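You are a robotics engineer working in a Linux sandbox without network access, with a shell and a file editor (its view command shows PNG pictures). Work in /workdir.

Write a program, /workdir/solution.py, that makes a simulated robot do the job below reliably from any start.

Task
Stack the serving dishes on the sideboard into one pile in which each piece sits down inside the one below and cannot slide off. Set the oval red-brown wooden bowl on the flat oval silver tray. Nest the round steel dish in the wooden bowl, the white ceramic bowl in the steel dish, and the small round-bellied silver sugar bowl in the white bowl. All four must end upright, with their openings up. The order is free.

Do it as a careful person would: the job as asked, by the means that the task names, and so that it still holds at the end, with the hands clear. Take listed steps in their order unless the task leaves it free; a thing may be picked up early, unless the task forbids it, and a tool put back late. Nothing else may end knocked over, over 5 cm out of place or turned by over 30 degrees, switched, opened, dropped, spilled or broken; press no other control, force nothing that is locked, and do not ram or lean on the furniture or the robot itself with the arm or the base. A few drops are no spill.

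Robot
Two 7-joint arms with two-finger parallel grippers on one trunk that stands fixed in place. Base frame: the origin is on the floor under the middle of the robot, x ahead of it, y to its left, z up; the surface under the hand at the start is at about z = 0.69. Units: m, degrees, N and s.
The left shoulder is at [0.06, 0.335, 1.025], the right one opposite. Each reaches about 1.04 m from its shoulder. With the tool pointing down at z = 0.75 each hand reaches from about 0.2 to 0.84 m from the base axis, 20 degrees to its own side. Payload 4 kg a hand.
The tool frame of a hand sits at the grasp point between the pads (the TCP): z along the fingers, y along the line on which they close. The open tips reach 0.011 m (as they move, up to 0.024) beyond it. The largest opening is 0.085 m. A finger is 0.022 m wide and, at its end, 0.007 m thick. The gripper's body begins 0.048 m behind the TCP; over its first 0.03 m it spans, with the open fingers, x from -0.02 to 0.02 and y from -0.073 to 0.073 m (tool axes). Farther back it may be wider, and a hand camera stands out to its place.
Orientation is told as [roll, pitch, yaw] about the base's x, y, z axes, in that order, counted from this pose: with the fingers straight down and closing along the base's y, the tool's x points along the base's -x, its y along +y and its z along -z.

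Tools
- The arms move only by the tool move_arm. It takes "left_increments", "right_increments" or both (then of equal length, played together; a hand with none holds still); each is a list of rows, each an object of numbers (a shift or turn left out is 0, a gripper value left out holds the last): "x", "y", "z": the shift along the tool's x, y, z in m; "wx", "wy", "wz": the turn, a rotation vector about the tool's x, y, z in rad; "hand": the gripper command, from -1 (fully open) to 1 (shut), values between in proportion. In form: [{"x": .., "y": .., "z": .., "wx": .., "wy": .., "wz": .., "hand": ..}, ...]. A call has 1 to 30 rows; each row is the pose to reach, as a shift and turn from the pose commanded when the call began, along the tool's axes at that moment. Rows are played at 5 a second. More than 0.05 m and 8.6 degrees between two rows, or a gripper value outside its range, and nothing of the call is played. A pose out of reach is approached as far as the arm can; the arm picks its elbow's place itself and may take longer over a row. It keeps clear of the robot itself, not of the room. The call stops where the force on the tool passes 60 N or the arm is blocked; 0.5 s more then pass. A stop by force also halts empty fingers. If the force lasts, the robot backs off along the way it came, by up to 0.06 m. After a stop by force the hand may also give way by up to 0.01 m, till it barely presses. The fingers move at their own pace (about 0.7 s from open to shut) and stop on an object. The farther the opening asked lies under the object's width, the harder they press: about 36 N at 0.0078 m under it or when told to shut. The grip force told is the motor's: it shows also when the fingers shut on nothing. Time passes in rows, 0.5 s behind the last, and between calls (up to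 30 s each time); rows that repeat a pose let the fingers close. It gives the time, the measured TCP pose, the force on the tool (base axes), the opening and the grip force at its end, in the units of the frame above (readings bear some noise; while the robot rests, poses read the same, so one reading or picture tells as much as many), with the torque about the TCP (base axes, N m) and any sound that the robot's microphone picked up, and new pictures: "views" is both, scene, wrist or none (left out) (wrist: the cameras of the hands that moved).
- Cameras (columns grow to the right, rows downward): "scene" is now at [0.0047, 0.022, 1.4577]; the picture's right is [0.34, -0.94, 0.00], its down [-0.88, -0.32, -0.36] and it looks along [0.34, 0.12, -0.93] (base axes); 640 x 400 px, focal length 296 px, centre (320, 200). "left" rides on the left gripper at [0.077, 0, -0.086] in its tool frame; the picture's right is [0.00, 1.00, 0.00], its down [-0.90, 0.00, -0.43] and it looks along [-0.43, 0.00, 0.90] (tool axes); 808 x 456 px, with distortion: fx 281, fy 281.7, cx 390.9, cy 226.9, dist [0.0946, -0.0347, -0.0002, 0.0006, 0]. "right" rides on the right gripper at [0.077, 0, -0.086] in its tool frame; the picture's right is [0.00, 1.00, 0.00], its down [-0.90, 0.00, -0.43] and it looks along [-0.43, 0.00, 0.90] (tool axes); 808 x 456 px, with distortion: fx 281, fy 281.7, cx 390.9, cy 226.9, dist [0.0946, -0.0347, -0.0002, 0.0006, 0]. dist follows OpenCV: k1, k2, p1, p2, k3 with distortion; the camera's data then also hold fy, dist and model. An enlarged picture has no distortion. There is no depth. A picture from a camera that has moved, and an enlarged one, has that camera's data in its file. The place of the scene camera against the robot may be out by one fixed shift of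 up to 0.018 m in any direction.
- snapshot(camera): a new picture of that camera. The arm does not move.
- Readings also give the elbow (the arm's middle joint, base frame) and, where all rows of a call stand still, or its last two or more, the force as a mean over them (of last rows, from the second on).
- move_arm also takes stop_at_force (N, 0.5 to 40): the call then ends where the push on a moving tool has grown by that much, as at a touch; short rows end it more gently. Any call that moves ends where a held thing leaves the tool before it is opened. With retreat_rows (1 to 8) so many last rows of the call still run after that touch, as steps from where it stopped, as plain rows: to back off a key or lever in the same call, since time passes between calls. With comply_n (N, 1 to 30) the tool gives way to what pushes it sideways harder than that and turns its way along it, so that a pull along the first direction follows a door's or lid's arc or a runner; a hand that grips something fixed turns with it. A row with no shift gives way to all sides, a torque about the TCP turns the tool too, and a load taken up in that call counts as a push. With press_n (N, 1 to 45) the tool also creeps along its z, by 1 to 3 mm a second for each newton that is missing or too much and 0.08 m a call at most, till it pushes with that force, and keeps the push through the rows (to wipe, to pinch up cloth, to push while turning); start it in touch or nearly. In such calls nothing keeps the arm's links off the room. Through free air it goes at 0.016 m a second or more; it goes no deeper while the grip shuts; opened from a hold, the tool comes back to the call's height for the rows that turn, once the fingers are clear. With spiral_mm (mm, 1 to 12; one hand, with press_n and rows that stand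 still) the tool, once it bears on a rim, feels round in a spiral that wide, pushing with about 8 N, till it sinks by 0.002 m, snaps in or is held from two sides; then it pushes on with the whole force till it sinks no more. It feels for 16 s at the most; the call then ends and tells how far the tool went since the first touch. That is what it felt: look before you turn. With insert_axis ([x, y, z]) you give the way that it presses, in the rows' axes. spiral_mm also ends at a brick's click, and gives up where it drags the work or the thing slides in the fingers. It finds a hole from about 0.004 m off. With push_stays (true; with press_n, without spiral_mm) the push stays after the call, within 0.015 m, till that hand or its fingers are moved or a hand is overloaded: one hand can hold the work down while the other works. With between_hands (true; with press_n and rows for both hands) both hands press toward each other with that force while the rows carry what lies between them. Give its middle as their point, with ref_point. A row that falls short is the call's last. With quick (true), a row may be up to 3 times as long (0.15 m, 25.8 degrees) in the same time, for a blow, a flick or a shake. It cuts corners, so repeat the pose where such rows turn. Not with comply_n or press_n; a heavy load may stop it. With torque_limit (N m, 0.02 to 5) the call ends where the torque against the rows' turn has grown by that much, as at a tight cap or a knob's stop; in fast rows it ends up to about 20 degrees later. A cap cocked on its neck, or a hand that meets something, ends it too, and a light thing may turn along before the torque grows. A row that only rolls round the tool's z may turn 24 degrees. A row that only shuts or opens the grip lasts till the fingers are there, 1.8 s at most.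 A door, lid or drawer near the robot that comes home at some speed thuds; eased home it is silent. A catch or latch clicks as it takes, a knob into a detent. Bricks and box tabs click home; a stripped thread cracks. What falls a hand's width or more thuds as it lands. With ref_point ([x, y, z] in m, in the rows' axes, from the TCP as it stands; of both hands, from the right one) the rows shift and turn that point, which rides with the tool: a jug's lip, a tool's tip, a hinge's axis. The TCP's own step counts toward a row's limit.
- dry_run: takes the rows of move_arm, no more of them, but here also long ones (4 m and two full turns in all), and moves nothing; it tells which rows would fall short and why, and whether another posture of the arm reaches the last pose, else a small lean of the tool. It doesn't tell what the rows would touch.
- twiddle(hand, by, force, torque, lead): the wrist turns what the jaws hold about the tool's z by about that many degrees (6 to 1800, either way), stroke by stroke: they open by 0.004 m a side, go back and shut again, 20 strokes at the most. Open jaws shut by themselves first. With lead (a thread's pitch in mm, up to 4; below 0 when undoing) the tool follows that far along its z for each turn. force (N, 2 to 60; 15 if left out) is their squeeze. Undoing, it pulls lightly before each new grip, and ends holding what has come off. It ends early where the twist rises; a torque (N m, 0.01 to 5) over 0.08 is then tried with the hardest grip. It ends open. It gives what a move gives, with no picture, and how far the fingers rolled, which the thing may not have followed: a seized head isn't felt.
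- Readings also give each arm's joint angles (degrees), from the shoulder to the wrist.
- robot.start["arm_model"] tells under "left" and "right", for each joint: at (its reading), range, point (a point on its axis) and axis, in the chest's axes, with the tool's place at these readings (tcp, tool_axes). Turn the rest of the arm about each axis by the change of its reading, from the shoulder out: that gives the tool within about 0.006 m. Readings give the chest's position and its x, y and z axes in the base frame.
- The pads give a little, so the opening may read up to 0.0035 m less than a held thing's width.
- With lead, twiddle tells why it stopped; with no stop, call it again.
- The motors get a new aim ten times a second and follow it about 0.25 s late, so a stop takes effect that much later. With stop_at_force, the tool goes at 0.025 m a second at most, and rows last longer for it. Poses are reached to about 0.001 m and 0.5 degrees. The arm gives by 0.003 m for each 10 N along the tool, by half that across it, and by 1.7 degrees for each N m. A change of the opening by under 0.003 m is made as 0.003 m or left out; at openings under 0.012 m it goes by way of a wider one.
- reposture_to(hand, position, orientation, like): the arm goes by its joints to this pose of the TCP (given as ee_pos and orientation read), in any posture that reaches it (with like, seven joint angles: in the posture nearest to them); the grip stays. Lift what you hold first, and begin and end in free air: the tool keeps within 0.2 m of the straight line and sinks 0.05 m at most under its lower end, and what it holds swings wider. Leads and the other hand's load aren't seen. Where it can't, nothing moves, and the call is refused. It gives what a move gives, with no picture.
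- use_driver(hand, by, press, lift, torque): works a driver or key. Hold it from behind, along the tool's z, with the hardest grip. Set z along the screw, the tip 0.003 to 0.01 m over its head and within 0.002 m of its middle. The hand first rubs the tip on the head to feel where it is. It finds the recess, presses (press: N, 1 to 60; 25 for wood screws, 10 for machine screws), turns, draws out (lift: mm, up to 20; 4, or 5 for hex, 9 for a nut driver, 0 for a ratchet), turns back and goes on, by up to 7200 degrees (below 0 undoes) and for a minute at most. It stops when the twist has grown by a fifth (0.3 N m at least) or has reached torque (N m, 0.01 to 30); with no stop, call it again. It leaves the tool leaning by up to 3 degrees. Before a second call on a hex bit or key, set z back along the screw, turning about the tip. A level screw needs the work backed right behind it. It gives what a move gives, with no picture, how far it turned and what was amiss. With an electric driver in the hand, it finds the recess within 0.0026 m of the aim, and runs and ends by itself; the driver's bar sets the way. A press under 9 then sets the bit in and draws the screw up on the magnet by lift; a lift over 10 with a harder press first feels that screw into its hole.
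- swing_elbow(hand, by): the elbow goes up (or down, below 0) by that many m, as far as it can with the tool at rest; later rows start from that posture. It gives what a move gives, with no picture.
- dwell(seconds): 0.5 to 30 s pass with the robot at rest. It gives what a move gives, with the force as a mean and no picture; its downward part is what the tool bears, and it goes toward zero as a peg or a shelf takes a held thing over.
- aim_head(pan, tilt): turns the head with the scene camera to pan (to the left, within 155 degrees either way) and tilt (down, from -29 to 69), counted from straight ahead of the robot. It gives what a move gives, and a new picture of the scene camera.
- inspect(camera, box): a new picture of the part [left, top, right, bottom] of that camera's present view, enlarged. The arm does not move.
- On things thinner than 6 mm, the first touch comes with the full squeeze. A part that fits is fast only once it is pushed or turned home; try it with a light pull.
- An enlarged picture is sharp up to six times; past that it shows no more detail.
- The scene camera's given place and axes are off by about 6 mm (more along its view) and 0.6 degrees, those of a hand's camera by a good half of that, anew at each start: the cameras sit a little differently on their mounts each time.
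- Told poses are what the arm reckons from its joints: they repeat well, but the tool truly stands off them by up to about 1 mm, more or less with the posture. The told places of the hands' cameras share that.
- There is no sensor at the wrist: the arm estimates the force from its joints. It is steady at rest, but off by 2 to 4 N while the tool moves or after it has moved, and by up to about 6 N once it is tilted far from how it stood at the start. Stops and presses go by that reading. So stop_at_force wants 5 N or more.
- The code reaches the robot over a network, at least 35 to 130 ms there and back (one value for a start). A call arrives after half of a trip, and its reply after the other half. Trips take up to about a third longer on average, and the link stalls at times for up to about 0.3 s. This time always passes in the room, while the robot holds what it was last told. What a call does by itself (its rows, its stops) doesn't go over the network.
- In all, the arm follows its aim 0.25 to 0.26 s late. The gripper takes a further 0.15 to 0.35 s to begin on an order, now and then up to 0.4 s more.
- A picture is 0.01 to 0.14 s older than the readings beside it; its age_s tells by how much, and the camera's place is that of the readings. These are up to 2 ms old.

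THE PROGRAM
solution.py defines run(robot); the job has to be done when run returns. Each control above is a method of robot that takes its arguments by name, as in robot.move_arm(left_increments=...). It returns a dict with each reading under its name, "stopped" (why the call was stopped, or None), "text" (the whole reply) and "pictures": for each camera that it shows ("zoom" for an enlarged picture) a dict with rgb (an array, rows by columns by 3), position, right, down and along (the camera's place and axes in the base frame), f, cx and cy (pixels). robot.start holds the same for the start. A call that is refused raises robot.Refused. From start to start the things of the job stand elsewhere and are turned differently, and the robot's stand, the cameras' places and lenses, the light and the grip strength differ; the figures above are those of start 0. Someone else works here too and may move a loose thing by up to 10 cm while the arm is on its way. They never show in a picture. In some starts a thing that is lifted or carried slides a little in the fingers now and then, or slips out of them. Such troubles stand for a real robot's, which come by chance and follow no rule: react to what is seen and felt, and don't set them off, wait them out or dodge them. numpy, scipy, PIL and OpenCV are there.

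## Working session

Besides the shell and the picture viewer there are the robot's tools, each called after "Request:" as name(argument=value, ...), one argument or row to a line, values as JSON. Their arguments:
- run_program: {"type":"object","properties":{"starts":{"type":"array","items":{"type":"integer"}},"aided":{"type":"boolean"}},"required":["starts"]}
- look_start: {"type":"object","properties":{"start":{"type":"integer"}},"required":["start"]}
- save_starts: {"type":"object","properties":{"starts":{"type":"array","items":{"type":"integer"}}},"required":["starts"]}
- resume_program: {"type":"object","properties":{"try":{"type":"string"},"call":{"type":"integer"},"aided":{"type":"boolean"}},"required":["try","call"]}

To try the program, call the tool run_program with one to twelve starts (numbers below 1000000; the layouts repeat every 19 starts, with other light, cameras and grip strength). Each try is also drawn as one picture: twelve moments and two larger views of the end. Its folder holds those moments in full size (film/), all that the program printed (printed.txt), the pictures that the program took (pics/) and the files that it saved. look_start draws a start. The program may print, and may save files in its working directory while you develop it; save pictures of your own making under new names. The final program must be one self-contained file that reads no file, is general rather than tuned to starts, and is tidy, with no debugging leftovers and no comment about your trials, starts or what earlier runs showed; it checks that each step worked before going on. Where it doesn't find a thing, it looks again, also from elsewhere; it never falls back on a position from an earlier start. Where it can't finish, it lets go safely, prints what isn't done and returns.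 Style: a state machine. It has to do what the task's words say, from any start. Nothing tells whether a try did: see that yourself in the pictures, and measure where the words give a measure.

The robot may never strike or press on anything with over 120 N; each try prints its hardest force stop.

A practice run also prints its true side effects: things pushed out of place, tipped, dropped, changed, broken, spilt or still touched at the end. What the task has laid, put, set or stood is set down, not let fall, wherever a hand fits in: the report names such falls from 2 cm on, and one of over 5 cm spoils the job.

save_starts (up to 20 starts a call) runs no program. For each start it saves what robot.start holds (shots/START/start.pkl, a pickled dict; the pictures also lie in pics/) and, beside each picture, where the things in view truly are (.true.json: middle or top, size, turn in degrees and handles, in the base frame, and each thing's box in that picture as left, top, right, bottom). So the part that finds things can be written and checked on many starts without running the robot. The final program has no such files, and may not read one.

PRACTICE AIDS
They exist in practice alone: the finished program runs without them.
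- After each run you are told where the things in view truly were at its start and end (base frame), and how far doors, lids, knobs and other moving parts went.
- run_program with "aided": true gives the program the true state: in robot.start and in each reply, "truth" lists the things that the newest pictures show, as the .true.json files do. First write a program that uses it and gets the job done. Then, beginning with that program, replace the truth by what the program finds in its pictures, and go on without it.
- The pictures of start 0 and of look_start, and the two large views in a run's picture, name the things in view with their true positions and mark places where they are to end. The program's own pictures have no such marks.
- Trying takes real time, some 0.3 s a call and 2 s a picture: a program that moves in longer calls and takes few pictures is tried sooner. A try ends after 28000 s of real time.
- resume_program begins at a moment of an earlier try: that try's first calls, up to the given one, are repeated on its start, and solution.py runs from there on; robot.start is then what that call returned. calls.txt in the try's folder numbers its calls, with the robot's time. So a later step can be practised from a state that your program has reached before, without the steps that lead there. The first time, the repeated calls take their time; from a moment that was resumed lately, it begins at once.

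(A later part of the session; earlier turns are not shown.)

```bash
cd /workdir && for d in 003_start0 004_start0; do echo "=== $d"; sed -n '/^def run/,$p' runs/$d/solution.py | cut -c1-200; cut -c1-170 runs/$d/printed.txt | head -40; done; echo; cat dev/seed.py; sed -n 80,120p dev/hook.py | cut -c1-260
```

```text
=== 003_start0
def run(robot):
    d=Dev(robot)
    T=lambda n: np.array(d.truth[n]['centre'])
    def view(h,name,off,ori,z,tag,zoom=0.1):
        c=T(name)
        d.go(h,[c[0]+off[0],c[1]+off[1],z],rpy(*ori))
        rep=d.snap(h,tag)
        if zoom:
            pic=rep['pictures'][h]
            pts=project(pic,c+np.array([[a,b,e] for a in(-.09,.09) for b in (-zoom,zoom) for e in (-.03,.03)]))
            lo=np.clip(pts.min(0),0,[807,455]);hi=np.clip(pts.max(0),0,[807,455])
            try:
                r=d.zoom(h,[*lo,*hi],tag+'z')
            except Exception as e: print('zoom',e)
        return rep
    d.go('right',[0.40,-0.4,1.0])
    view('left','silver tray',(-0.03,0),(0,0,0),0.90,'tray_top',0.15)
    view('left','silver tray',(-0.09,0),(0,0,0),0.76,'tray_side',0.15)
    d.go('left',[0.35,0.3,0.9])
    view('left','wooden bowl',(-0.03,0),(0,0,0),0.92,'wood_top',0.15)
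    view('left','wooden bowl',(-0.18,0),(0,-25,0),0.76,'wood_side',0.15)
    d.go('left',[0.3,0.0,0.9],rpy(0,0,0))
    d.go('left',[0.4,0.35,1.0],rpy(0,0,0))
    # end view of the wooden bowl from its left, and of the steel dish
    view('right','wooden bowl',(-0.03,0.0),(0,0,-90),0.92,'wood_top2',0.15)
    view('right','wooden bowl',(0.03,0.22),(-30,0,-98),0.84,'wood_end0',0)
    c=T('wooden bowl')
    R=Rot.from_euler('z',-98,degrees=True).as_matrix()@rpy(0,-20,0)
    d.go('right',[c[0]+0.0,c[1]+0.21,0.76],R); d.snap('right','wood_end'); d.zoom('right',[250,100,550,350],'wood_endz')
    d.go('right',[c[0]-0.03,c[1]+0.1,0.9],rpy(0,0,-90))
    d.go('right',[0.38,-0.45,0.9],rpy(0,0,0))
    c=T('steel parts dish')
    R=Rot.from_euler('z',60,degrees=True).as_matrix()@rpy(0,-35,0)
    print(robot.dry_run(right_increments=d.rows('right',[c[0]-0.07,c[1]-0.13,0.75],R,1,400))['text'])
    print(robot.dry_run(right_increments=d.rows('right',[0.25,0.3,0.75],Rot.from_euler('z',-90,degrees=True).as_matrix()@rpy(15,0,0),.1,400)))
    d.go('right',[0.33,-0.45,0.85],rpy(0,0,0))
    d.go('right',[0.33,-0.40,0.75],rpy(0,0,0)); d.snap('right','low')
go right [ 0.4 -0.4  1. ] -> [0.4003, -0.3993, 0.9999] [0.1, -0.3, -0.1] F [2.2, 1.9, -0.5] M [-0.17, 0.36, -0.13] w 0.0853 0.1 [-68.3, 26.3, -79.2, 105.0, 27.3, 71.5, 16
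go left [0.401 0.326 0.9  ] -> [0.4003, 0.3259, 0.8996] [-0.1, -0.1, 0.0] F [0.0, -1.3, 1.4] M [0.24, 0.06, -0.04] w 0.0853 0.1 [-29.0, 20.3, -37.4, 117.5, 16.5, 47.2, 16
go left [0.341 0.326 0.76 ] -> [0.3411, 0.3261, 0.7609] [-0.1, 0.0, 0.0] F [-0.4, 0.5, 1.2] M [-0.02, -0.11, -0.02] w 0.0853 0.1 [-11.1, 33.8, -15.3, 136.9, 39.4, 13.2, 1
go left [0.35 0.3  0.9 ] -> [0.35, 0.3001, 0.9] [0.1, -0.2, -0.1] F [-0.5, -0.3, -0.7] M [0.07, -0.1, -0.06] w 0.0853 0.0 [-28.4, 14.4, -40.5, 125.4, 13.7, 44.2, 159.0] N
go left [0.414 0.001 0.92 ] -> [0.4153, 0.0004, 0.9187] [0.3, 0.3, 0.1] F [-0.5, 0.1, 0.4] M [-0.01, -0.08, -0.02] w 0.0853 0.1 [20.7, 35.9, -36.2, 88.4, 22.7, 63.6, 117.
go left [0.264 0.001 0.76 ] -> [0.2643, 0.0008, 0.7605] [-0.1, -24.8, 0.1] F [-1.4, -0.1, 0.7] M [0.17, -0.14, -0.14] w 0.0853 0.1 [94.5, 41.4, 24.0, 128.4, 51.4, 10.9, 5
go left [0.3 0.  0.9] -> [0.299, 0.0001, 0.9006] [-0.2, -0.3, -0.3] F [-1.8, 0.2, 0.1] M [0.0, -0.16, 0.03] w 0.0853 0.1 [28.0, 27.9, -36.5, 106.0, 20.8, 52.5, 106.1] Non
go left [0.4  0.35 1.  ] -> [0.3986, 0.3508, 0.9997] [0.0, -0.1, 0.2] F [0.0, -1.3, 1.1] M [0.23, 0.05, 0.0] w 0.0853 0.1 [-36.8, 10.3, -38.5, 106.7, 7.0, 65.3, 175.6] No
go right [0.414 0.001 0.92 ] -> [0.4145, 0.0013, 0.9195] [-0.1, -0.1, -90.1] F [1.0, 1.3, -2.1] M [-0.15, 0.1, -0.17] w 0.0853 0.1 [20.6, 35.8, -36.5, 88.7, 22.9, 63.3, 2
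go right [0.474 0.221 0.84 ] -> [0.4634, 0.1833, 0.8541] [-24.7, 0.6, -96.6] F [1.0, 0.4, -0.1] M [0.0, 0.24, -0.17] w 0.0853 0.1 [42.5, 81.2, -34.2, 2.2, 13.4, 111.6, 34
go right [0.444 0.211 0.76 ] -> [0.4554, 0.1904, 0.8251] [-17.5, -5.6, -96.2] F [0.4, 0.5, -0.9] M [-0.04, 0.31, -0.22] w 0.0853 0.1 [47.4, 82.7, -29.4, 1.3, 17.7, 110.6,
go right [0.414 0.101 0.9  ] -> [0.4141, 0.1019, 0.8996] [0.0, 0.2, -90.0] F [1.7, 1.4, -1.3] M [-0.15, 0.43, -0.03] w 0.0853 0.0 [34.7, 44.4, -30.3, 74.1, 22.4, 67.2, 23
go right [ 0.38 -0.45  0.9 ] -> [0.3806, -0.451, 0.9014] [0.0, -0.4, 0.2] F [0.3, 3.1, 0.1] M [-0.45, 0.2, -0.21] w 0.0853 0.0 [-68.3, 31.7, -66.9, 116.7, 36.0, 55.1, 162
right hand would fall short: row 1 (row 1: joint 2, 6, 7 at its end (1 is at the shoulder); short by 0.032 m and 13.0 degrees; another posture of the arm reaches the last
{'stopped': None, 'text': 'every row is in reach', 'every row is in reach': '', 'truth': [{'name': 'wooden bowl', 'centre': [0.444, 0.001, 0.719], 'size': [0.286, 0.153, 
go right [ 0.33 -0.45  0.85] -> [0.3304, -0.4498, 0.8512] [-0.4, 0.1, -0.3] F [-0.1, 1.9, -1.1] M [-0.24, 0.02, 0.01] w 0.0853 0.0 [-69.1, 31.9, -61.9, 128.5, 42.9, 43.9,
go right [ 0.33 -0.4   0.75] -> [0.3299, -0.3995, 0.7493] [0.2, 0.4, -0.3] F [0.8, 1.0, -0.9] M [0.07, 0.27, -0.14] w 0.0853 0.0 [-41.3, 41.5, -36.5, 136.8, 71.3, 24.5, 1
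=== 004_start0
def run(robot):
    d=Dev(robot)
    T=lambda n: np.array(d.truth[n]['centre'])
    def tell(tag):
        rep=d.note(robot.dwell(seconds=0.5))
        print('--',tag,'L',rep['left_wrist_force'],rep['left_moment'],'R',rep['right_wrist_force'],rep['right_moment'])
        r=robot.snapshot(camera='scene')
        for t in r['truth']:
            if t['name'] in NAMES and 'centre' in t: d.truth[t['name']]=t; print('     ',t['name'],t['centre'],t['yaw'],'tilt',t['tilt'],t['foot_top_z'])
    def move(h,name,pick,place,lift,width,shut=0.0,out=0.03):
        p,R=pick
        d.go(h,[p[0],p[1],0.9],R,hand=1-2*width/0.085)
        d.go(h,p-R[:,2]*0.05,R); tell('before')
        d.go(h,p,R,step=0.015); d.snap(h,'pre')
        d.grip(h,shut); tell('gripped')
        d.go(h,p+Z*lift,R,step=0.02); tell('lifted'); d.snap(h,'held')
        q,Q=place
        d.go(h,[q[0],q[1],p[2]+lift],Q,step=0.03); tell('over')
        d.go(h,q+Z*0.02,Q,step=0.02); tell('near')
        d.go(h,q-Z*0.03,Q,step=0.004,stop_at_force=5); tell('down'); d.snap(h,'down')
        d.grip(h,out); tell('open')
        p,R=d.pose(h); d.go(h,p-R[:,2]*0.06,step=0.02); d.go(h,d.pose(h)[0]+Z*0.04); tell('free'); d.snap(h,'free')
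    d.go('left',[0.40,0.55,1.05]); robot.aim_head(pan=10,tilt=62)
    d.go('right',[0.40,-0.3,1.0])
    w=d.truth['wooden bowl']; t=d.truth['silver tray']
    move('right','wooden bowl',rimpose(T('wooden bowl'),w['yaw']-90,0.074,0.748,15,0.02,-1),rimpose(T('silver tray'),t['yaw']-90,0.074,0.751,15,0.02,-1),0.05,0.045)
    d.go('right',[0.35,0.1,0.92]); d.go('right',[0.38,-0.3,0.92],rpy(0,0,0))
    wy=d.truth['wooden bowl']['yaw']
    move('right','steel',rimpose(T('steel parts dish'),wy,0.073,0.732,13,0.022,-1),rimpose(T('wooden bowl'),wy,0.073,0.732+0.04,13,0.022,-1),0.09,0.04,out=0.022)
    d.go('right',[0.35,0.1,0.92]); d.go('right',[0.40,-0.3,0.92],rpy(0,0,-90))
    top=d.truth['steel parts dish']['foot_top_z'][0]
    move('right','white',rimpose(T('water bowl'),180,0.076,0.749,8,0.017,-1),rimpose(T('steel parts dish'),-90,0.076,top+0.01+0.059,8,0.017,-1),0.13,0.04,out=0.022)
    d.go('right',[0.35,0.1,0.95]); d.go('right',[0.40,-0.3,0.95],rpy(0,0,0))
    s=d.truth['silver sugar bowl']; a=np.radians(s['yaw']); c=T('silver sugar bowl')-0.012*np.array([np.cos(a),np.sin(a),0])
    R=rpy(0,0,s['yaw']%180)
    foot=d.truth['water bowl']['foot_top_z'][0]; b=T('water bowl')
    move('left','sugar',(np.array([c[0],c[1],0.769]),R),(np.array([b[0],b[1],foot+0.005+0.079]),R),0.14,0.085,out=0.085)
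    d.go('left',[0.35,0.45,1.0]); tell('end')
    r=robot.snapshot(camera='scene'); px=project(r['pictures']['scene'],T('water bowl'))[0]
    d.zoom('scene',[px[0]-80,px[1]-50,px[0]+80,px[1]+50],'end')
go left [0.4  0.55 1.05] -> [0.4, 0.5486, 1.0504] [0.1, 0.0, 0.0] F [-1.6, 0.2, 1.0] M [0.12, -0.2, -0.06] w 0.0853 0.1 [-81.2, 37.5, -86.2, 88.5, 37.5, 88.8, 175.2] None
go right [ 0.4 -0.3  1. ] -> [0.3996, -0.3005, 1.0002] [0.0, -0.1, -0.1] F [-0.2, 1.8, -0.6] M [-0.11, -0.03, -0.09] w 0.0853 0.1 [-51.1, 21.6, -73.9, 105.8, 22.3, 69.3, 
go right [0.37  0.011 0.9  ] -> [0.37, 0.0124, 0.9003] [14.9, -0.1, -98.1] F [1.1, 1.4, -1.1] M [-0.08, 0.12, -0.03] w 0.0452 0.1 [46.5, 26.9, -14.3, 104.1, 28.0, 47.3, 4
go right [0.357 0.013 0.8  ] -> [0.3565, 0.0124, 0.799] [14.9, -0.1, -98.0] F [1.1, 1.6, -1.2] M [-0.11, 0.09, -0.04] w 0.0452 0.1 [52.9, 36.6, -7.6, 111.4, 36.7, 31.6, -
-- before L [-1.3, -0.6, 1.1] [0.2, -0.24, -0.02] R [1.1, 1.9, -0.9] [-0.13, 0.06, -0.08]
      wooden bowl [0.444, 0.001, 0.719] -98.0 tilt 0 [0.69, 0.748]
      silver tray [0.431, 0.326, 0.695] -92.0 tilt 0 [0.69, 0.701]
      steel parts dish [0.375, -0.277, 0.711] -81.0 tilt 0 [0.69, 0.732]
      water bowl [0.622, -0.306, 0.719] 88.0 tilt 0 [0.69, 0.749]
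      silver sugar bowl [0.415, 0.549, 0.729] -150.0 tilt 0 [0.69, 0.767]
go right [0.37  0.011 0.752] -> [0.37, 0.0121, 0.7515] [14.9, 0.0, -97.9] F [0.8, 2.4, 0.1] M [-0.3, 0.23, -0.08] w 0.0452 0.0 [54.3, 42.9, -3.3, 111.4, 40.4, 24.6, -11.3
grip right 0.0 -> [0.3706, 0.0122, 0.7534] [15.7, 0.0, -98.0] F [0.0, 2.2, 1.9] M [-0.43, -0.19, -0.22] w 0.0052 33.3 None
-- gripped L [-1.4, -0.5, 1.0] [0.19, -0.25, -0.02] R [0.0, 2.1, 1.9] [-0.43, -0.2, -0.21]
      wooden bowl [0.445, 0.001, 0.72] -98.0 tilt 1 [0.689, 0.75]
      silver tray [0.431, 0.326, 0.695] -92.0 tilt 0 [0.69, 0.701]
      steel parts dish [0.375, -0.277, 0.711] -81.0 tilt 0 [0.69, 0.732]
      water bowl [0.622, -0.306, 0.719] 88.0 tilt 0 [0.69, 0.749]
      silver sugar bowl [0.415, 0.549, 0.729] -150.0 tilt 0 [0.69, 0.767]
go right [0.37  0.011 0.802] -> [0.3702, 0.0114, 0.8] [14.0, -0.1, -98.0] F [1.9, 2.6, -4.8] M [-0.2, 0.54, -0.35] w 0.0047 34.3 [49.7, 37.1, -9.1, 109.7, 35.5, 32.4, -4.
-- lifted L [-1.1, -0.1, 1.3] [0.12, -0.19, 0.03] R [2.1, 2.2, -4.3] [-0.15, 0.56, -0.3]
      wooden bowl [0.443, 0.001, 0.762] -98.0 tilt 4 [0.727, 0.797]
      silver tray [0.431, 0.326, 0.695] -92.0 tilt 0 [0.69, 0.701]
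      steel parts dish [0.375, -0.277, 0.711] -81.0 tilt 0 [0.69, 0.732]
      water bowl [0.622, -0.306, 0.719] 88.0 tilt 0 [0.69, 0.749]
      silver sugar bowl [0.415, 0.549, 0.729] -150.0 tilt 0 [0.69, 0.767]
go right [0.356 0.329 0.802] -> [0.3559, 0.3282, 0.8023] [15.2, 0.1, -92.2] F [-0.1, 2.0, -4.4] M [-0.29, 0.13, -0.03] w 0.0047 33.8 [68.3, 69.0, -13.6, 36.1, 28.6, 73.2,
-- over L [-1.1, -0.3, 1.2] [0.17, -0.2, 0.02] R [-0.1, 2.0, -4.7] [-0.29, 0.13, -0.03]
      wooden bowl [0.43, 0.325, 0.765] -92.0 tilt 3 [0.731, 0.799]
      silver tray [0.431, 0.326, 0.695] -92.0 tilt 0 [0.69, 0.701]
      steel parts dish [0.375, -0.277, 0.711] -81.0 tilt 0 [0.69, 0.732]
      water bowl [0.622, -0.306, 0.719] 88.0 tilt 0 [0.69, 0.749]
      silver sugar bowl [0.415, 0.549, 0.729] -150.0 tilt 0 [0.69, 0.767]
go right [0.356 0.329 0.775] -> [0.3562, 0.3288, 0.7751] [15.0, 0.0, -91.9] F [-1.0, 1.3, -3.6] M [-0.06, 0.1, -0.03] w 0.0047 33.7 [68.2, 70.9, -13.4, 36.8, 28.8, 70.8, 
-- near L [-1.1, -0.2, 1.2] [0.16, -0.18, 0.01] R [0.0, 1.7, -3.7] [-0.12, 0.26, -0.06]
      wooden bowl [0.43, 0.326, 0.738] -92.0 tilt 4 [0.704, 0.772]
      silver tray [0.431, 0.326, 0.695] -92.0 tilt 0 [0.69, 0.701]
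      steel parts dish [0.375, -0.277, 0.711] -81.0 tilt 0 [0.69, 0.732]
      water bowl [0.622, -0.306, 0.719] 88.0 tilt 0 [0.69, 0.749]
      silver sugar bowl [0.415, 0.549, 0.729] -150.0 tilt 0 [0.69, 0.767]
go right [0.356 0.329 0.725] -> [0.3559, 0.3285, 0.7594] [15.6, -0.1, -91.9] F [0.4, 1.4, -3.4] M [-0.14, 0.29, -0.25] w 0.0047 33.6 [68.6, 71.8, -12.7, 37.8, 29.2, 69.0,


import zlib,base64
_S=_pk.loads(zlib.decompress(base64.b64decode(b'eJzt3H2MFGcdB/BpD2ZnZ3b27e5297g7mPgSCZamQWlNLBkC6IQUrRiLqHD16A0c9uDIvRSklZYa6R9eMW0WCUiTxmrrH42xhBhDpFuMXgiNrycNtEKtRby2CVT+QEUoPs+87O3O7N3OzM7sTOT7ueRedt5+z++7M7M3+/LYrH2jLYzmW8X5Y+yWwdGtI8NF+vusAXXjSHF9cb5SWr0uufzJ4XuV0te/ph48P/oJRd54ZHzBUyPbFHnXa72xVfPHFbnnXOeaK1eLinzflTf2/e1Tn1XHZg9t3tSvr0Fek3zl8optY4rce9/rF5acel2Rv7j/0e9942JRKd3NHP7wrr/MU+QFyYNtCz96hyKveG208wvnfqGOjs3eNjis6uXww6ObeoekDYPbB/RVTpS+fOLOn6xW5LNrxImfPXhdkd/ZwP/g8N5jKpmszXHy0A8/EGedVEqXVp3/TmuupJRG1P33//PAbao2+dKqfx3fdOdyOt+/hz706K+V0lcf71v8pyV36JPVoc+vObJgl1Iaevrl79915AxZ4MbbS4/8+T+quqc4xm/v3zyiVpRzevXt+WOfe1WRx288sPKJHSdJOcpP23a+pZTLuXDiwEOdS68opQs71n1yJb9SYQz69sxby/NVTTb/mPqFlKPRyxkeUdUBqW/zcP905UyuPNqzWH6kXM771hXW3p5tvunKMebTyhG2Dw72qVsr27NsfPLyelLG+OV5h6TxexT5H5eeObwwuaZcz1OFgT2/fOEASeuDN47yp1os7TFvLc/nqp7hzQMPqUPSyFDvN416Hlz7yonnF5F6nsj+/eLD50nbt+5/8t43P12u57nRFQNv/fgUqedq27XNX3rTWo9xa3k+F3GNjrEbyI7WN1xctrTjFgYAAAAAAAAAAAAAAAAAAAAAAAAAAAAAAAAAAAAAAAAAAAAAAAAAAAAAAAAAAAAAAAAAvJA0YVcBU7zmwbKxGMfFfa4GJMnLPmKkEY/zfCBV3bwkL4GwJA8aB88LQiKgwm5SkpdAjL2DxoE8/OUlD7achxYIEvFRI3noO0gcJ3X/SB7y0OPQ8+DxGMtXHvKgceiBsNrPWIDl3XQk94GwWiCc8QvLBlneTcfb8YqN6T+Dqurm5SUPCIyHwxUECHFEC9KIFoQRLcgjUnCwihbkES3II1qQR7Qgj2hBHpGCfwajBXlEC/KIFuQRLcgjWpBHpOBie9lcaS5HfmRb6R/tIRWBPExdc7u7M2mGyaSzRGtrm9aWrKFZVSAPA9/V1dWdTqZSSSadzmQyWfpNkyYY2qlmlGHLo/w3uWXqRlqNPpc0VZg+2/9Jnh0kDyklJpMCLyZSJAJRTNIkUhSZnpKaUoYUiKaU7q85XfMkKSkkElwsJiZ5sqPwgpRKauh0/XvgkIdhTjfJIxHnBfpHIiGyosjFRUJ/pXiALxiX9O9a34KJQwqs9uBoeQic/sJw8z0ULPlJAhIYQQjsPUfBpRDhPOYxc0z6CyoLWctLjud0k7rj9C1GnPE2Cu1tX/S7+bs/Am9+JPPoYApUR0fHXE1HJW0OywtdtTw4+jpY/RXicYL+O6LHI/lWWBhx+Fe9Kzm6YT6fL+TzuTz5UShI3R0d3UTBIp+3LazlYWakh0Ix2hvBvL18v1YrQonDWkST0CaTKCg9jkKXIW+Ry+esC3d2W+pmdfpvHqqp2ZEQsqjYetPl2gk9jjwpo9OgZ1TNumin33WH1Pqa/ByXC2xbexmpwjiBa+1vt7Iu21AetQYdXvftvI6rQW1VjJO3GUBbe8U0+/Wohuq2jrwZj2Hd8Doup+gjoBjLiuR+X3ErbTTZL1qnFAqVAVVMyNRuqdd6Qm22Ax6HFY/HpnmcL0mZvLZWVn/vIsuRPBim+rgz1W5Jyhb067KtlbJl6ela6q3w8DrtjLdRMXFhmn+88pJYvkdrD0VZVsuDYSr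v6NkqubZcjl6erbzNvGRLl7I8hm2o8hBb7Yi3UcW1PGgggpioumBUuUbyL7T2DtKY7UFoxoF0+fq55fpgzeKdDiWUJrvgaBA2+lUKegFJIHGINa/g0b0j21r7Hb288WRFPakUXdpySp+qXaq6zVHl4XTZBUejsKJ5kFMIQ/MQyR5S89DFkcNOMpmqlYdotDudSc2M7hoxyym9oYE0sbPeuEihgnnNKM4LCV4Qan3oQ0YUkySOVKrG3tMaT1b0fAZ02bTllN7QOJrZWk/cpDCFMz8GRTtu8fY82IQWh9Z23nZRKZuNJ6obL9akRZly1FKHhTeztd64SKEC/cQHre/0wGWPg5xUzN2D3P9tH9JBztUcX915+mVhPJVhfbqvoVE0tbWeuAihFnrgst3/tTi0PDLpFLnv22YgJw8uLpQbr39V4ukDuLh27uGctNRpuU1trScu+2/D2R9BJczdQ5LSNI+E/REvOa2Q4xxtfDV6g0B3OZqztpRt0YZG0dTWeuKu+w4IehyisX6aR6LGg6xkjOxYRud1eiIcz+mmeyqjoVE0q6ueeWr5TOhH0CUqt5AUa/+DQp/Qi3EmkkeMfpmsR6l6LXVYXfANbZDrftehfSRg9SZIHkLtmcm/70b3CZZjpzhuqeBuHE3oaGPcdbs+cgawboIcr6bJQ/sUKPr5dVXXqGL2c0aVRkYSaC994WgYjsXjUsK2CZLHjK/6qDpT1HvK1bJu3t1AAm2lLxwNwzmOHEJse8hML4py/Yx3QwMJspP+cNuOOkgeFffZshr/wnvV0EACa6NvfOuTLkZWSQ5aNoHlUd6Wl4Wjx7c2Gej+IXFccBua4QlvJ0tHnV9tMsWC31L1ajk3Wwikhb7yrUt1R9yETdTdhr+9C4BvTbKOmAluWw0Myre+BcWvHjkZcUCbsB8hPVUXCX61yNGIm7CJetvxq29B8atFzkYczCZYF5vxr3PBsJTof7N8Xnvdbcy8ncaa1QQ1Hs371ivb8Btcs3Uj5uodj6DxdoWDKf/03Ct9eaZ6tY2L2IufQxONe1jY2wdnmLALAIgwJuwCAACcYsIuACDCmLALAABwigm7AAAAAAAAAAAAAAAAAAAAAAAAAAAAAAAAAIiufcdv1T9NpDg2e+PQ4NaRoiJPnJl87/Tp3NgtanF+f7w/3d+yvjhfuXvTbWe33CgVldKzV3+/7ljPb5XS7i0D8tX7d6tkMp2j9N7Pd06uXfWiUvqrtspbFfOjSlRt8rlfvfB2z8PfVuR3n3t+cmHukCL/8Uf82UV7F+iTj2t/fFyRf7e3ZeL0kvNK6aK2wOOquqdI55AnXvpY5to7OxT57Nr2WYmXP6PIk99dvm83+xGzAvnkoTMvLvsKq5Qurbq2aCfzSHUFsn7rTnO+lurJ5h9Tv8iXblDXyxWcll8amCeQCeOPPdDz6q53yVgSK4/2LJbLFfzh+o0D6f8+TYo/c7334G/uslRg3lqer14F7xuTjQrCTyHcCkaKY7H+3q19A2ofraZ/bn+e3EHj6ujt/wOxC/Hp')))
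def _seed(j,tap):
    D={d.name:d for d in PILE}; D[None]=None; P=lambda t:Pose(np.array(t[0]),np.array(t[1])); e=_S['e']
    j.mounts={h:np.array(m) for h,m in _S['mounts'].items()}; j.poses={D[n]:P(p) for n,p in _S['poses'].items()}; j.front=_S['front']
    j.bounds=(np.frombuffer(_S['bounds'],np.uint8).reshape(GRID.shape[:2])/100).astype(np.float32); j.clutter=solid(j.bounds,j.poses)
    j.errand=Errand(D[e[0]],D[e[1]],e[2],P(e[3]),P(e[4]),P(e[5])); j.errand.lodged,j.errand.held=P(e[6]),P(e[7]); j.handled=[D[n] for n in _S['handled']]
    if '_trial' in globals(): return _trial(j,tap)
                pk,pl=e.tool_at(e.origin),e.tool_at(e.target); az=lambda t,p: np.degrees(np.arctan2(*(t.p-p.p)[1::-1]))
                out.append('%s %s->%s side %.0f->%.0f yaw %.0f->%.0f'%(e.hand,_SN[e.dish],_SN.get(e.base),az(pk,e.origin),az(pl,e.target),sum(wrist_twist(e.hand,pk)),sum(wrist_twist(e.hand,pl))))
            if st.name in('GRIP','LOWER','SET_DOWN','TURN_UPRIGHT'): out.append('w%.4f Fz%.0f'%(j.arms.opening(e.hand),j.arms.readings[e.hand+'_wrist_force'][2]))
            if out: write('%3d %3.0fs %-6s %s\n'%(len(tap.log)-1,tap.t,st.name,' | '.join(dict.fromkeys(out))))
            out.clear(); st=nx
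    finally:
        Fit.refine=ref0; Fit.topple=top0; Job.find=find0; globals()['settled']=set0; globals()['print']=print0
        if out: write('... '+' | '.join(out)+'\n')
    return j
def run(robot):
    tap=_Tap(robot)
    with open('trace.txt','w') as f:
        try: _traced(tap,lambda s:(f.write(s),f.flush()))
        finally: _pk.dump(tap.log,open('log.pkl','wb'))
```

```bash
cd /workdir && for d in 009_start19 009_start37 011_start37 019_start50 032_start96 033_start96; do echo "=== $d"; grep -n -i -B2 -A3 "sugar bowl slipped" runs/$d/printed.txt | cut -c1-330 | head -14; done
```

```text
=== 009_start19
1:The sugar bowl slipped out.
2-Not found: sugar bowl
3-Not found: sugar bowl
4-Not found: sugar bowl
=== 009_start37
5-The wooden bowl can't be carried on.
6-The white bowl can't be carried on.
7:The sugar bowl slipped out.
8-Not found: sugar bowl
9-Not done: the sugar bowl doesn't sit in the white bowl.
=== 011_start37
1:The sugar bowl slipped out.
2-The sugar bowl isn't where it was.
3-The pile is complete.
=== 019_start50
1-The sugar bowl isn't between the fingers.
2:The sugar bowl slipped out.
3-Not found: sugar bowl
4-Not found: sugar bowl
5-Not found: sugar bowl
=== 032_start96
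7-The sugar bowl isn't where it was.
8-The sugar bowl has to go to a free spot first.
9:The sugar bowl slipped out.
10-The sugar bowl has to go to a free spot first.
11-The sugar bowl needs a new grip.
12-The pile is complete.
=== 033_start96
1:The sugar bowl slipped out.
2-Not found: sugar bowl
3-Not found: sugar bowl
4-Not found: sugar bowl
```

```bash
cd /workdir && grep -v -E "wooden bowl|silver tray|steel parts|water bowl" runs/004_start0/printed.txt | tail -42 | cut -c1-150; for d in 005_start19 005_start20; do grep -n -i "sugar" runs/$d/solution.py | cut -c1-220; done; ls runs/004_start0 runs/004_start0/pics | tr '\n' ' '; for d in 009_start19 019_start50; do echo; echo == $d; tail -12 runs/$d/trace.txt 2>/dev/null | cut -c1-260; done
```

```text
go right [0.428 0.247 0.755] -> [0.4286, 0.2493, 0.801] [9.2, -0.1, -0.4] F [1.6, 4.1, -1.0] M [-0.03, 0.16, -0.32] w 0.0031 31.3 [39.0, 66.3, -44.9, 
-- down L [0.0, -0.4, 0.8] [0.18, -0.01, -0.09] R [0.3, 4.4, 0.1] [-0.12, 0.17, -0.23]
      silver sugar bowl [0.415, 0.549, 0.729] -150.0 tilt 0 [0.69, 0.767]
grip right 0.022 -> [0.429, 0.2474, 0.8014] [9.1, 0.0, 0.0] F [1.0, 2.3, -0.7] M [-0.22, 0.27, -0.06] w 0.0221 0.1 None
-- open L [-0.1, -0.4, 0.9] [0.18, -0.03, -0.1] R [1.0, 2.2, -0.7] [-0.21, 0.27, -0.06]
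      silver sugar bowl [0.415, 0.549, 0.729] -150.0 tilt 0 [0.69, 0.767]
go right [0.429 0.238 0.861] -> [0.4284, 0.2386, 0.8597] [8.2, -0.2, -0.1] F [0.0, 0.5, -2.4] M [0.01, 0.13, -0.18] w 0.0221 0.0 [38.8, 61.8, -46.0, 5
go right [0.428 0.239 0.9  ] -> [0.4277, 0.239, 0.8995] [8.1, -0.2, 0.0] F [0.5, 1.2, -3.1] M [-0.03, 0.19, -0.15] w 0.0221 0.0 [39.5, 59.7, -46.6, 49
-- free L [-0.1, -0.5, 0.9] [0.18, -0.03, -0.09] R [0.5, 1.1, -2.9] [-0.02, 0.19, -0.15]
      silver sugar bowl [0.415, 0.549, 0.729] -150.0 tilt 0 [0.69, 0.767]
go right [0.35 0.1  0.95] -> [0.3499, 0.1004, 0.9507] [8.2, -0.3, -0.1] F [0.1, 1.8, -1.7] M [-0.11, 0.16, -0.08] w 0.0221 0.0 [21.8, 39.3, -54.5, 86.
go right [ 0.4  -0.3   0.95] -> [0.4006, -0.3001, 0.9514] [0.0, 0.2, 0.4] F [1.0, 2.7, -0.3] M [-0.41, 0.26, -0.08] w 0.0221 0.1 [-45.7, 25.5, -68.7, 
go left [0.425 0.555 0.9  ] -> [0.4248, 0.5569, 0.901] [0.1, 0.2, 30.1] F [-0.3, -1.0, 1.0] M [0.25, -0.17, -0.09] w 0.0853 0.0 [-72.9, 45.6, -69.8, 1
go left [0.425 0.555 0.819] -> [0.4262, 0.5539, 0.8179] [-0.1, 0.0, 30.0] F [-0.8, -0.1, 1.1] M [0.15, -0.07, -0.07] w 0.0853 0.1 [-69.2, 52.3, -62.7,
-- before L [-0.9, 0.0, 0.9] [0.15, -0.09, -0.07] R [1.3, 2.6, -0.9] [-0.37, 0.3, -0.04]
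      silver sugar bowl [0.415, 0.549, 0.729] -150.0 tilt 0 [0.69, 0.767]
go left [0.425 0.555 0.769] -> [0.4252, 0.5548, 0.7693] [-0.1, 0.0, 30.0] F [-0.5, -0.3, 1.4] M [0.19, -0.07, 0.01] w 0.0853 0.1 [-66.8, 56.3, -57.4, 
grip left 0.0 -> [0.4252, 0.5554, 0.7694] [0.0, 0.0, 29.8] F [-0.4, -1.1, 1.3] M [0.3, -0.05, -0.01] w 0.0728 35.6 None
-- gripped L [-0.5, -1.2, 1.4] [0.29, -0.05, -0.01] R [1.3, 2.6, -1.0] [-0.37, 0.29, -0.04]
      silver sugar bowl [0.415, 0.549, 0.729] -150.0 tilt 0 [0.69, 0.767]
go left [0.425 0.555 0.909] -> [0.4251, 0.5549, 0.9097] [0.0, 0.0, 29.8] F [-0.2, -0.1, -2.1] M [0.15, -0.15, -0.13] w 0.0728 35.2 [-73.2, 44.8, -70.6
-- lifted L [-0.1, -0.2, -2.1] [0.18, -0.14, -0.13] R [1.0, 1.7, -0.5] [-0.24, 0.27, -0.11]
      silver sugar bowl [0.415, 0.549, 0.868] -150.0 tilt 0 [0.83, 0.907]
go left [0.426 0.322 0.909] -> [0.4266, 0.3217, 0.9084] [0.2, -0.2, 30.3] F [-0.2, 0.0, -1.1] M [0.14, -0.04, -0.08] w 0.0728 35.4 [-45.2, 36.3, -69.8
-- over L [-0.2, -0.3, -1.3] [0.16, -0.03, -0.08] R [1.0, 1.6, -0.4] [-0.24, 0.28, -0.11]
      silver sugar bowl [0.416, 0.316, 0.867] -149.0 tilt 0 [0.829, 0.906]
go left [0.426 0.322 0.832] -> [0.4263, 0.3215, 0.8317] [-0.2, 0.1, 29.8] F [-0.3, -0.5, -0.3] M [0.19, -0.09, -0.07] w 0.0728 35.5 [-39.1, 42.7, -60.
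-- near L [-0.1, -0.5, -0.3] [0.19, -0.07, -0.06] R [1.0, 1.7, -0.4] [-0.23, 0.27, -0.1]
      silver sugar bowl [0.417, 0.313, 0.788] -150.0 tilt 4 [0.746, 0.83]
go left [0.426 0.322 0.782] -> [0.4265, 0.321, 0.8204] [-0.2, 0.1, 29.8] F [-0.3, -0.5, 1.1] M [0.16, 0.11, 0.09] w 0.0728 35.6 [-38.0, 43.7, -58.7, 1
-- down L [-0.1, -0.7, -0.9] [0.16, 0.08, 0.11] R [1.1, 1.5, 0.0] [-0.19, 0.29, -0.09]
      silver sugar bowl [0.417, 0.314, 0.776] -150.0 tilt 4 [0.735, 0.818]
grip left 0.085 -> [0.4261, 0.3221, 0.8205] [-0.2, 0.1, 29.8] F [-0.2, -0.6, 0.9] M [0.14, 0.07, 0.11] w 0.0848 0.0 None
-- open L [-0.2, -0.6, 0.9] [0.13, 0.08, 0.1] R [1.1, 1.5, -0.1] [-0.19, 0.31, -0.09]
      silver sugar bowl [0.418, 0.313, 0.776] -150.0 tilt 3 [0.734, 0.817]
go left [0.426 0.322 0.88 ] -> [0.4257, 0.3219, 0.8808] [-0.2, 0.0, 29.9] F [-0.3, 0.5, 0.0] M [0.14, -0.01, 0.1] w 0.0848 0.1 [-43.3, 38.2, -66.4, 11
go left [0.426 0.322 0.921] -> [0.4256, 0.3222, 0.9215] [-0.2, 0.0, 29.8] F [-0.7, 0.4, -0.3] M [-0.05, -0.16, -0.15] w 0.0848 0.1 [-46.7, 34.9, -71.0
-- free L [-1.0, 0.0, -0.7] [0.01, -0.2, -0.12] R [1.0, 1.4, 0.0] [-0.2, 0.29, -0.1]
      silver sugar bowl [0.418, 0.313, 0.776] -150.0 tilt 3 [0.734, 0.817]
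go left [0.35 0.45 1.  ] -> [0.3501, 0.4499, 1.0] [-0.4, 0.0, 29.8] F [-0.3, -0.7, -0.5] M [0.14, 0.07, -0.1] w 0.0848 0.1 [-87.3, 30.4, -92.8, 109.9,
-- end L [0.0, -0.9, -0.1] [0.15, 0.1, -0.1] R [0.8, 1.2, 0.2] [-0.21, 0.3, -0.17]
      silver sugar bowl [0.418, 0.313, 0.776] -150.0 tilt 3 [0.734, 0.817]
59:NAMES=['silver tray','wooden bowl','steel parts dish','water bowl','silver sugar bowl']
59:NAMES=['silver tray','wooden bowl','steel parts dish','water bowl','silver sugar bowl']
runs/004_start0: calls.txt film film.png pics printed.txt solution.py v01_pre.pkl v01_pre.png v02_held.pkl v02_held.png v03_down.pkl v03_down.png v04_free.pkl v04_free.png v05_pre.pkl v05_pre.png v06_held.pkl v06_held.png v07_down.pkl v07_down.png v08_free.pkl v08_free.png v09_pre.pkl v09_pre.png v10_held.pkl v10_held.png v11_down.pkl v11_down.png v12_free.pkl v12_free.png v13_pre.pkl v13_pre.png v14_held.pkl v14_held.png v15_down.pkl v15_down.png v16_free.pkl v16_free.png v17_end.pkl v17_end.png  runs/004_start0/pics: 000_left.json 000_left.png 000_right.json 000_right.png 000_scene.json 000_scene.png 002_scene.json 002_scene.png 008_scene.json 008_scene.png 010_right.json 010_right.png 013_scene.json 013_scene.png 016_scene.json 016_scene.png 017_right.json 017_right.png 020_scene.json 020_scene.png 023_scene.json 023_scene.png 026_scene.json 026_scene.png 027_right.json 027_right.png 030_scene.json 030_scene.png 034_scene.json 034_scene.png 035_right.json 035_right.png 042_scene.json 042_scene.png 044_right.json 044_right.png 047_scene.json 047_scene.png 050_scene.json 050_scene.png 051_right.json 051_right.png 055_scene.json 055_scene.png 058_scene.json 058_scene.png 061_scene.json 061_scene.png 062_right.json 062_right.png 065_scene.json 065_scene.png 069_scene.json 069_scene.png 070_right.json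 070_right.png 077_scene.json 077_scene.png 079_right.json 079_right.png 082_scene.json 082_scene.png 085_scene.json 085_scene.png 086_right.json 086_right.png 090_scene.json 090_scene.png 093_scene.json 093_scene.png 096_scene.json 096_scene.png 097_right.json 097_right.png 100_scene.json 100_scene.png 104_scene.json 104_scene.png 105_right.json 105_right.png 112_scene.json 112_scene.png 114_left.json 114_left.png 117_scene.json 117_scene.png 120_scene.json 120_scene.png 121_left.json 121_left.png 124_scene.json 124_scene.png 127_scene.json 127_scene.png 130_scene.json 130_scene.png 131_left.json 131_left.png 134_scene.json 134_scene.png 138_scene.json 138_scene.png 139_left.json 139_left.png 142_scene.json 142_scene.png 143_scene.json 143_scene.png 144_zoom.json 144_zoom.png 
== 009_start19

== 019_start50
152 332s SURVEY sugar -0.18/2.4 1.15/2.9 1.15/2.9 0.51/2.4 0.57/2.5 e1,-1,-1 y2 | white 1.45/2.8 e-2,1,-4 t0/2 | steel  e-1,-1,-1 t0/5 | wood c0.71 c0.61 e-1,1,-1 t0/1 y1 | tray c0.97 c0.99 e3,3,1
155 342s CHOOSE left sugar->white side 174->168 yaw 84->78
160 352s REACH  1.41/0.9 e1,-1,-1 y2 | 1.26/0.7 e1,-1,-1 y2
162 356s GRIP   w0.0096 Fz-1
165 358s CARRY  HELD 0.90/1.1 e2,-1,1 t1/0 y3 lean16 pitch-1 deep22 | white 1.38/1.0 e-2,12,-4 t0/2 | !!@165  row 7 (left hand): the held thing left the tool; the commanded p
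165 358s CARRY  >>> The sugar bowl slipped out.
176 378s SURVEY sugar -0.19/3.0 0.51/3.3 0.45/3.5 0.45/3.3 0.62/2.4 NONE | white 1.43/2.8 e-1,1,-4 t0/2 | steel  e-1,-1,-1 t0/5 | wood c0.75 c0.67 e-1,1,-1 t0/1 y1 | tray c0.85 c0.80 e3,3,1
201 434s SWEEP  sugar -0.15/4.9 0.56/4.7 0.46/6.6 0.58/2.0 0.43/3.5 NONE | white 1.46/5.7 e-1,-1,-4 t0/2 | steel  e-1,-1,-1 t0/5 | wood c0.72 c0.72 e-1,1,-1 t0/1 y1 | tray c0.81 c0.84 e3,3,1 | >>> Not found: sugar bowl
227 502s SWEEP  sugar -0.17/5.0 0.56/4.7 0.45/6.6 0.59/2.6 0.43/3.4 NONE | white 1.46/5.7 e-1,-1,-4 t0/2 | steel  e-1,-1,-1 t0/5 | wood c0.74 c0.73 e-1,1,-1 t0/1 y1 | tray c0.85 c0.83 e3,3,1 | >>> Not found: sugar bowl
253 562s SWEEP  sugar -0.16/5.0 0.55/4.7 0.47/6.6 0.59/2.6 0.40/3.5 NONE | white 1.45/5.7 e-1,-1,-4 t0/2 | steel  e-1,-1,-1 t0/5 | wood c0.70 c0.70 e-1,1,-1 t0/1 y1 | tray c0.87 c0.83 e3,3,1 | >>> Not found: sugar bowl
279 624s SWEEP  sugar -0.17/5.0 0.54/4.7 0.47/6.6 0.58/2.6 0.40/3.5 NONE | white 1.47/5.7 e-1,-1,-4 t0/2 | steel  e-1,-1,-1 t0/5 | wood c0.73 c0.72 e-1,1,-1 t0/1 y1 | tray c0.86 c0.86 e3,3,1 | >>> Not found: sugar bowl
279 624s GIVE_UP >>> Not done: the sugar bowl doesn't sit in the white bowl.
```

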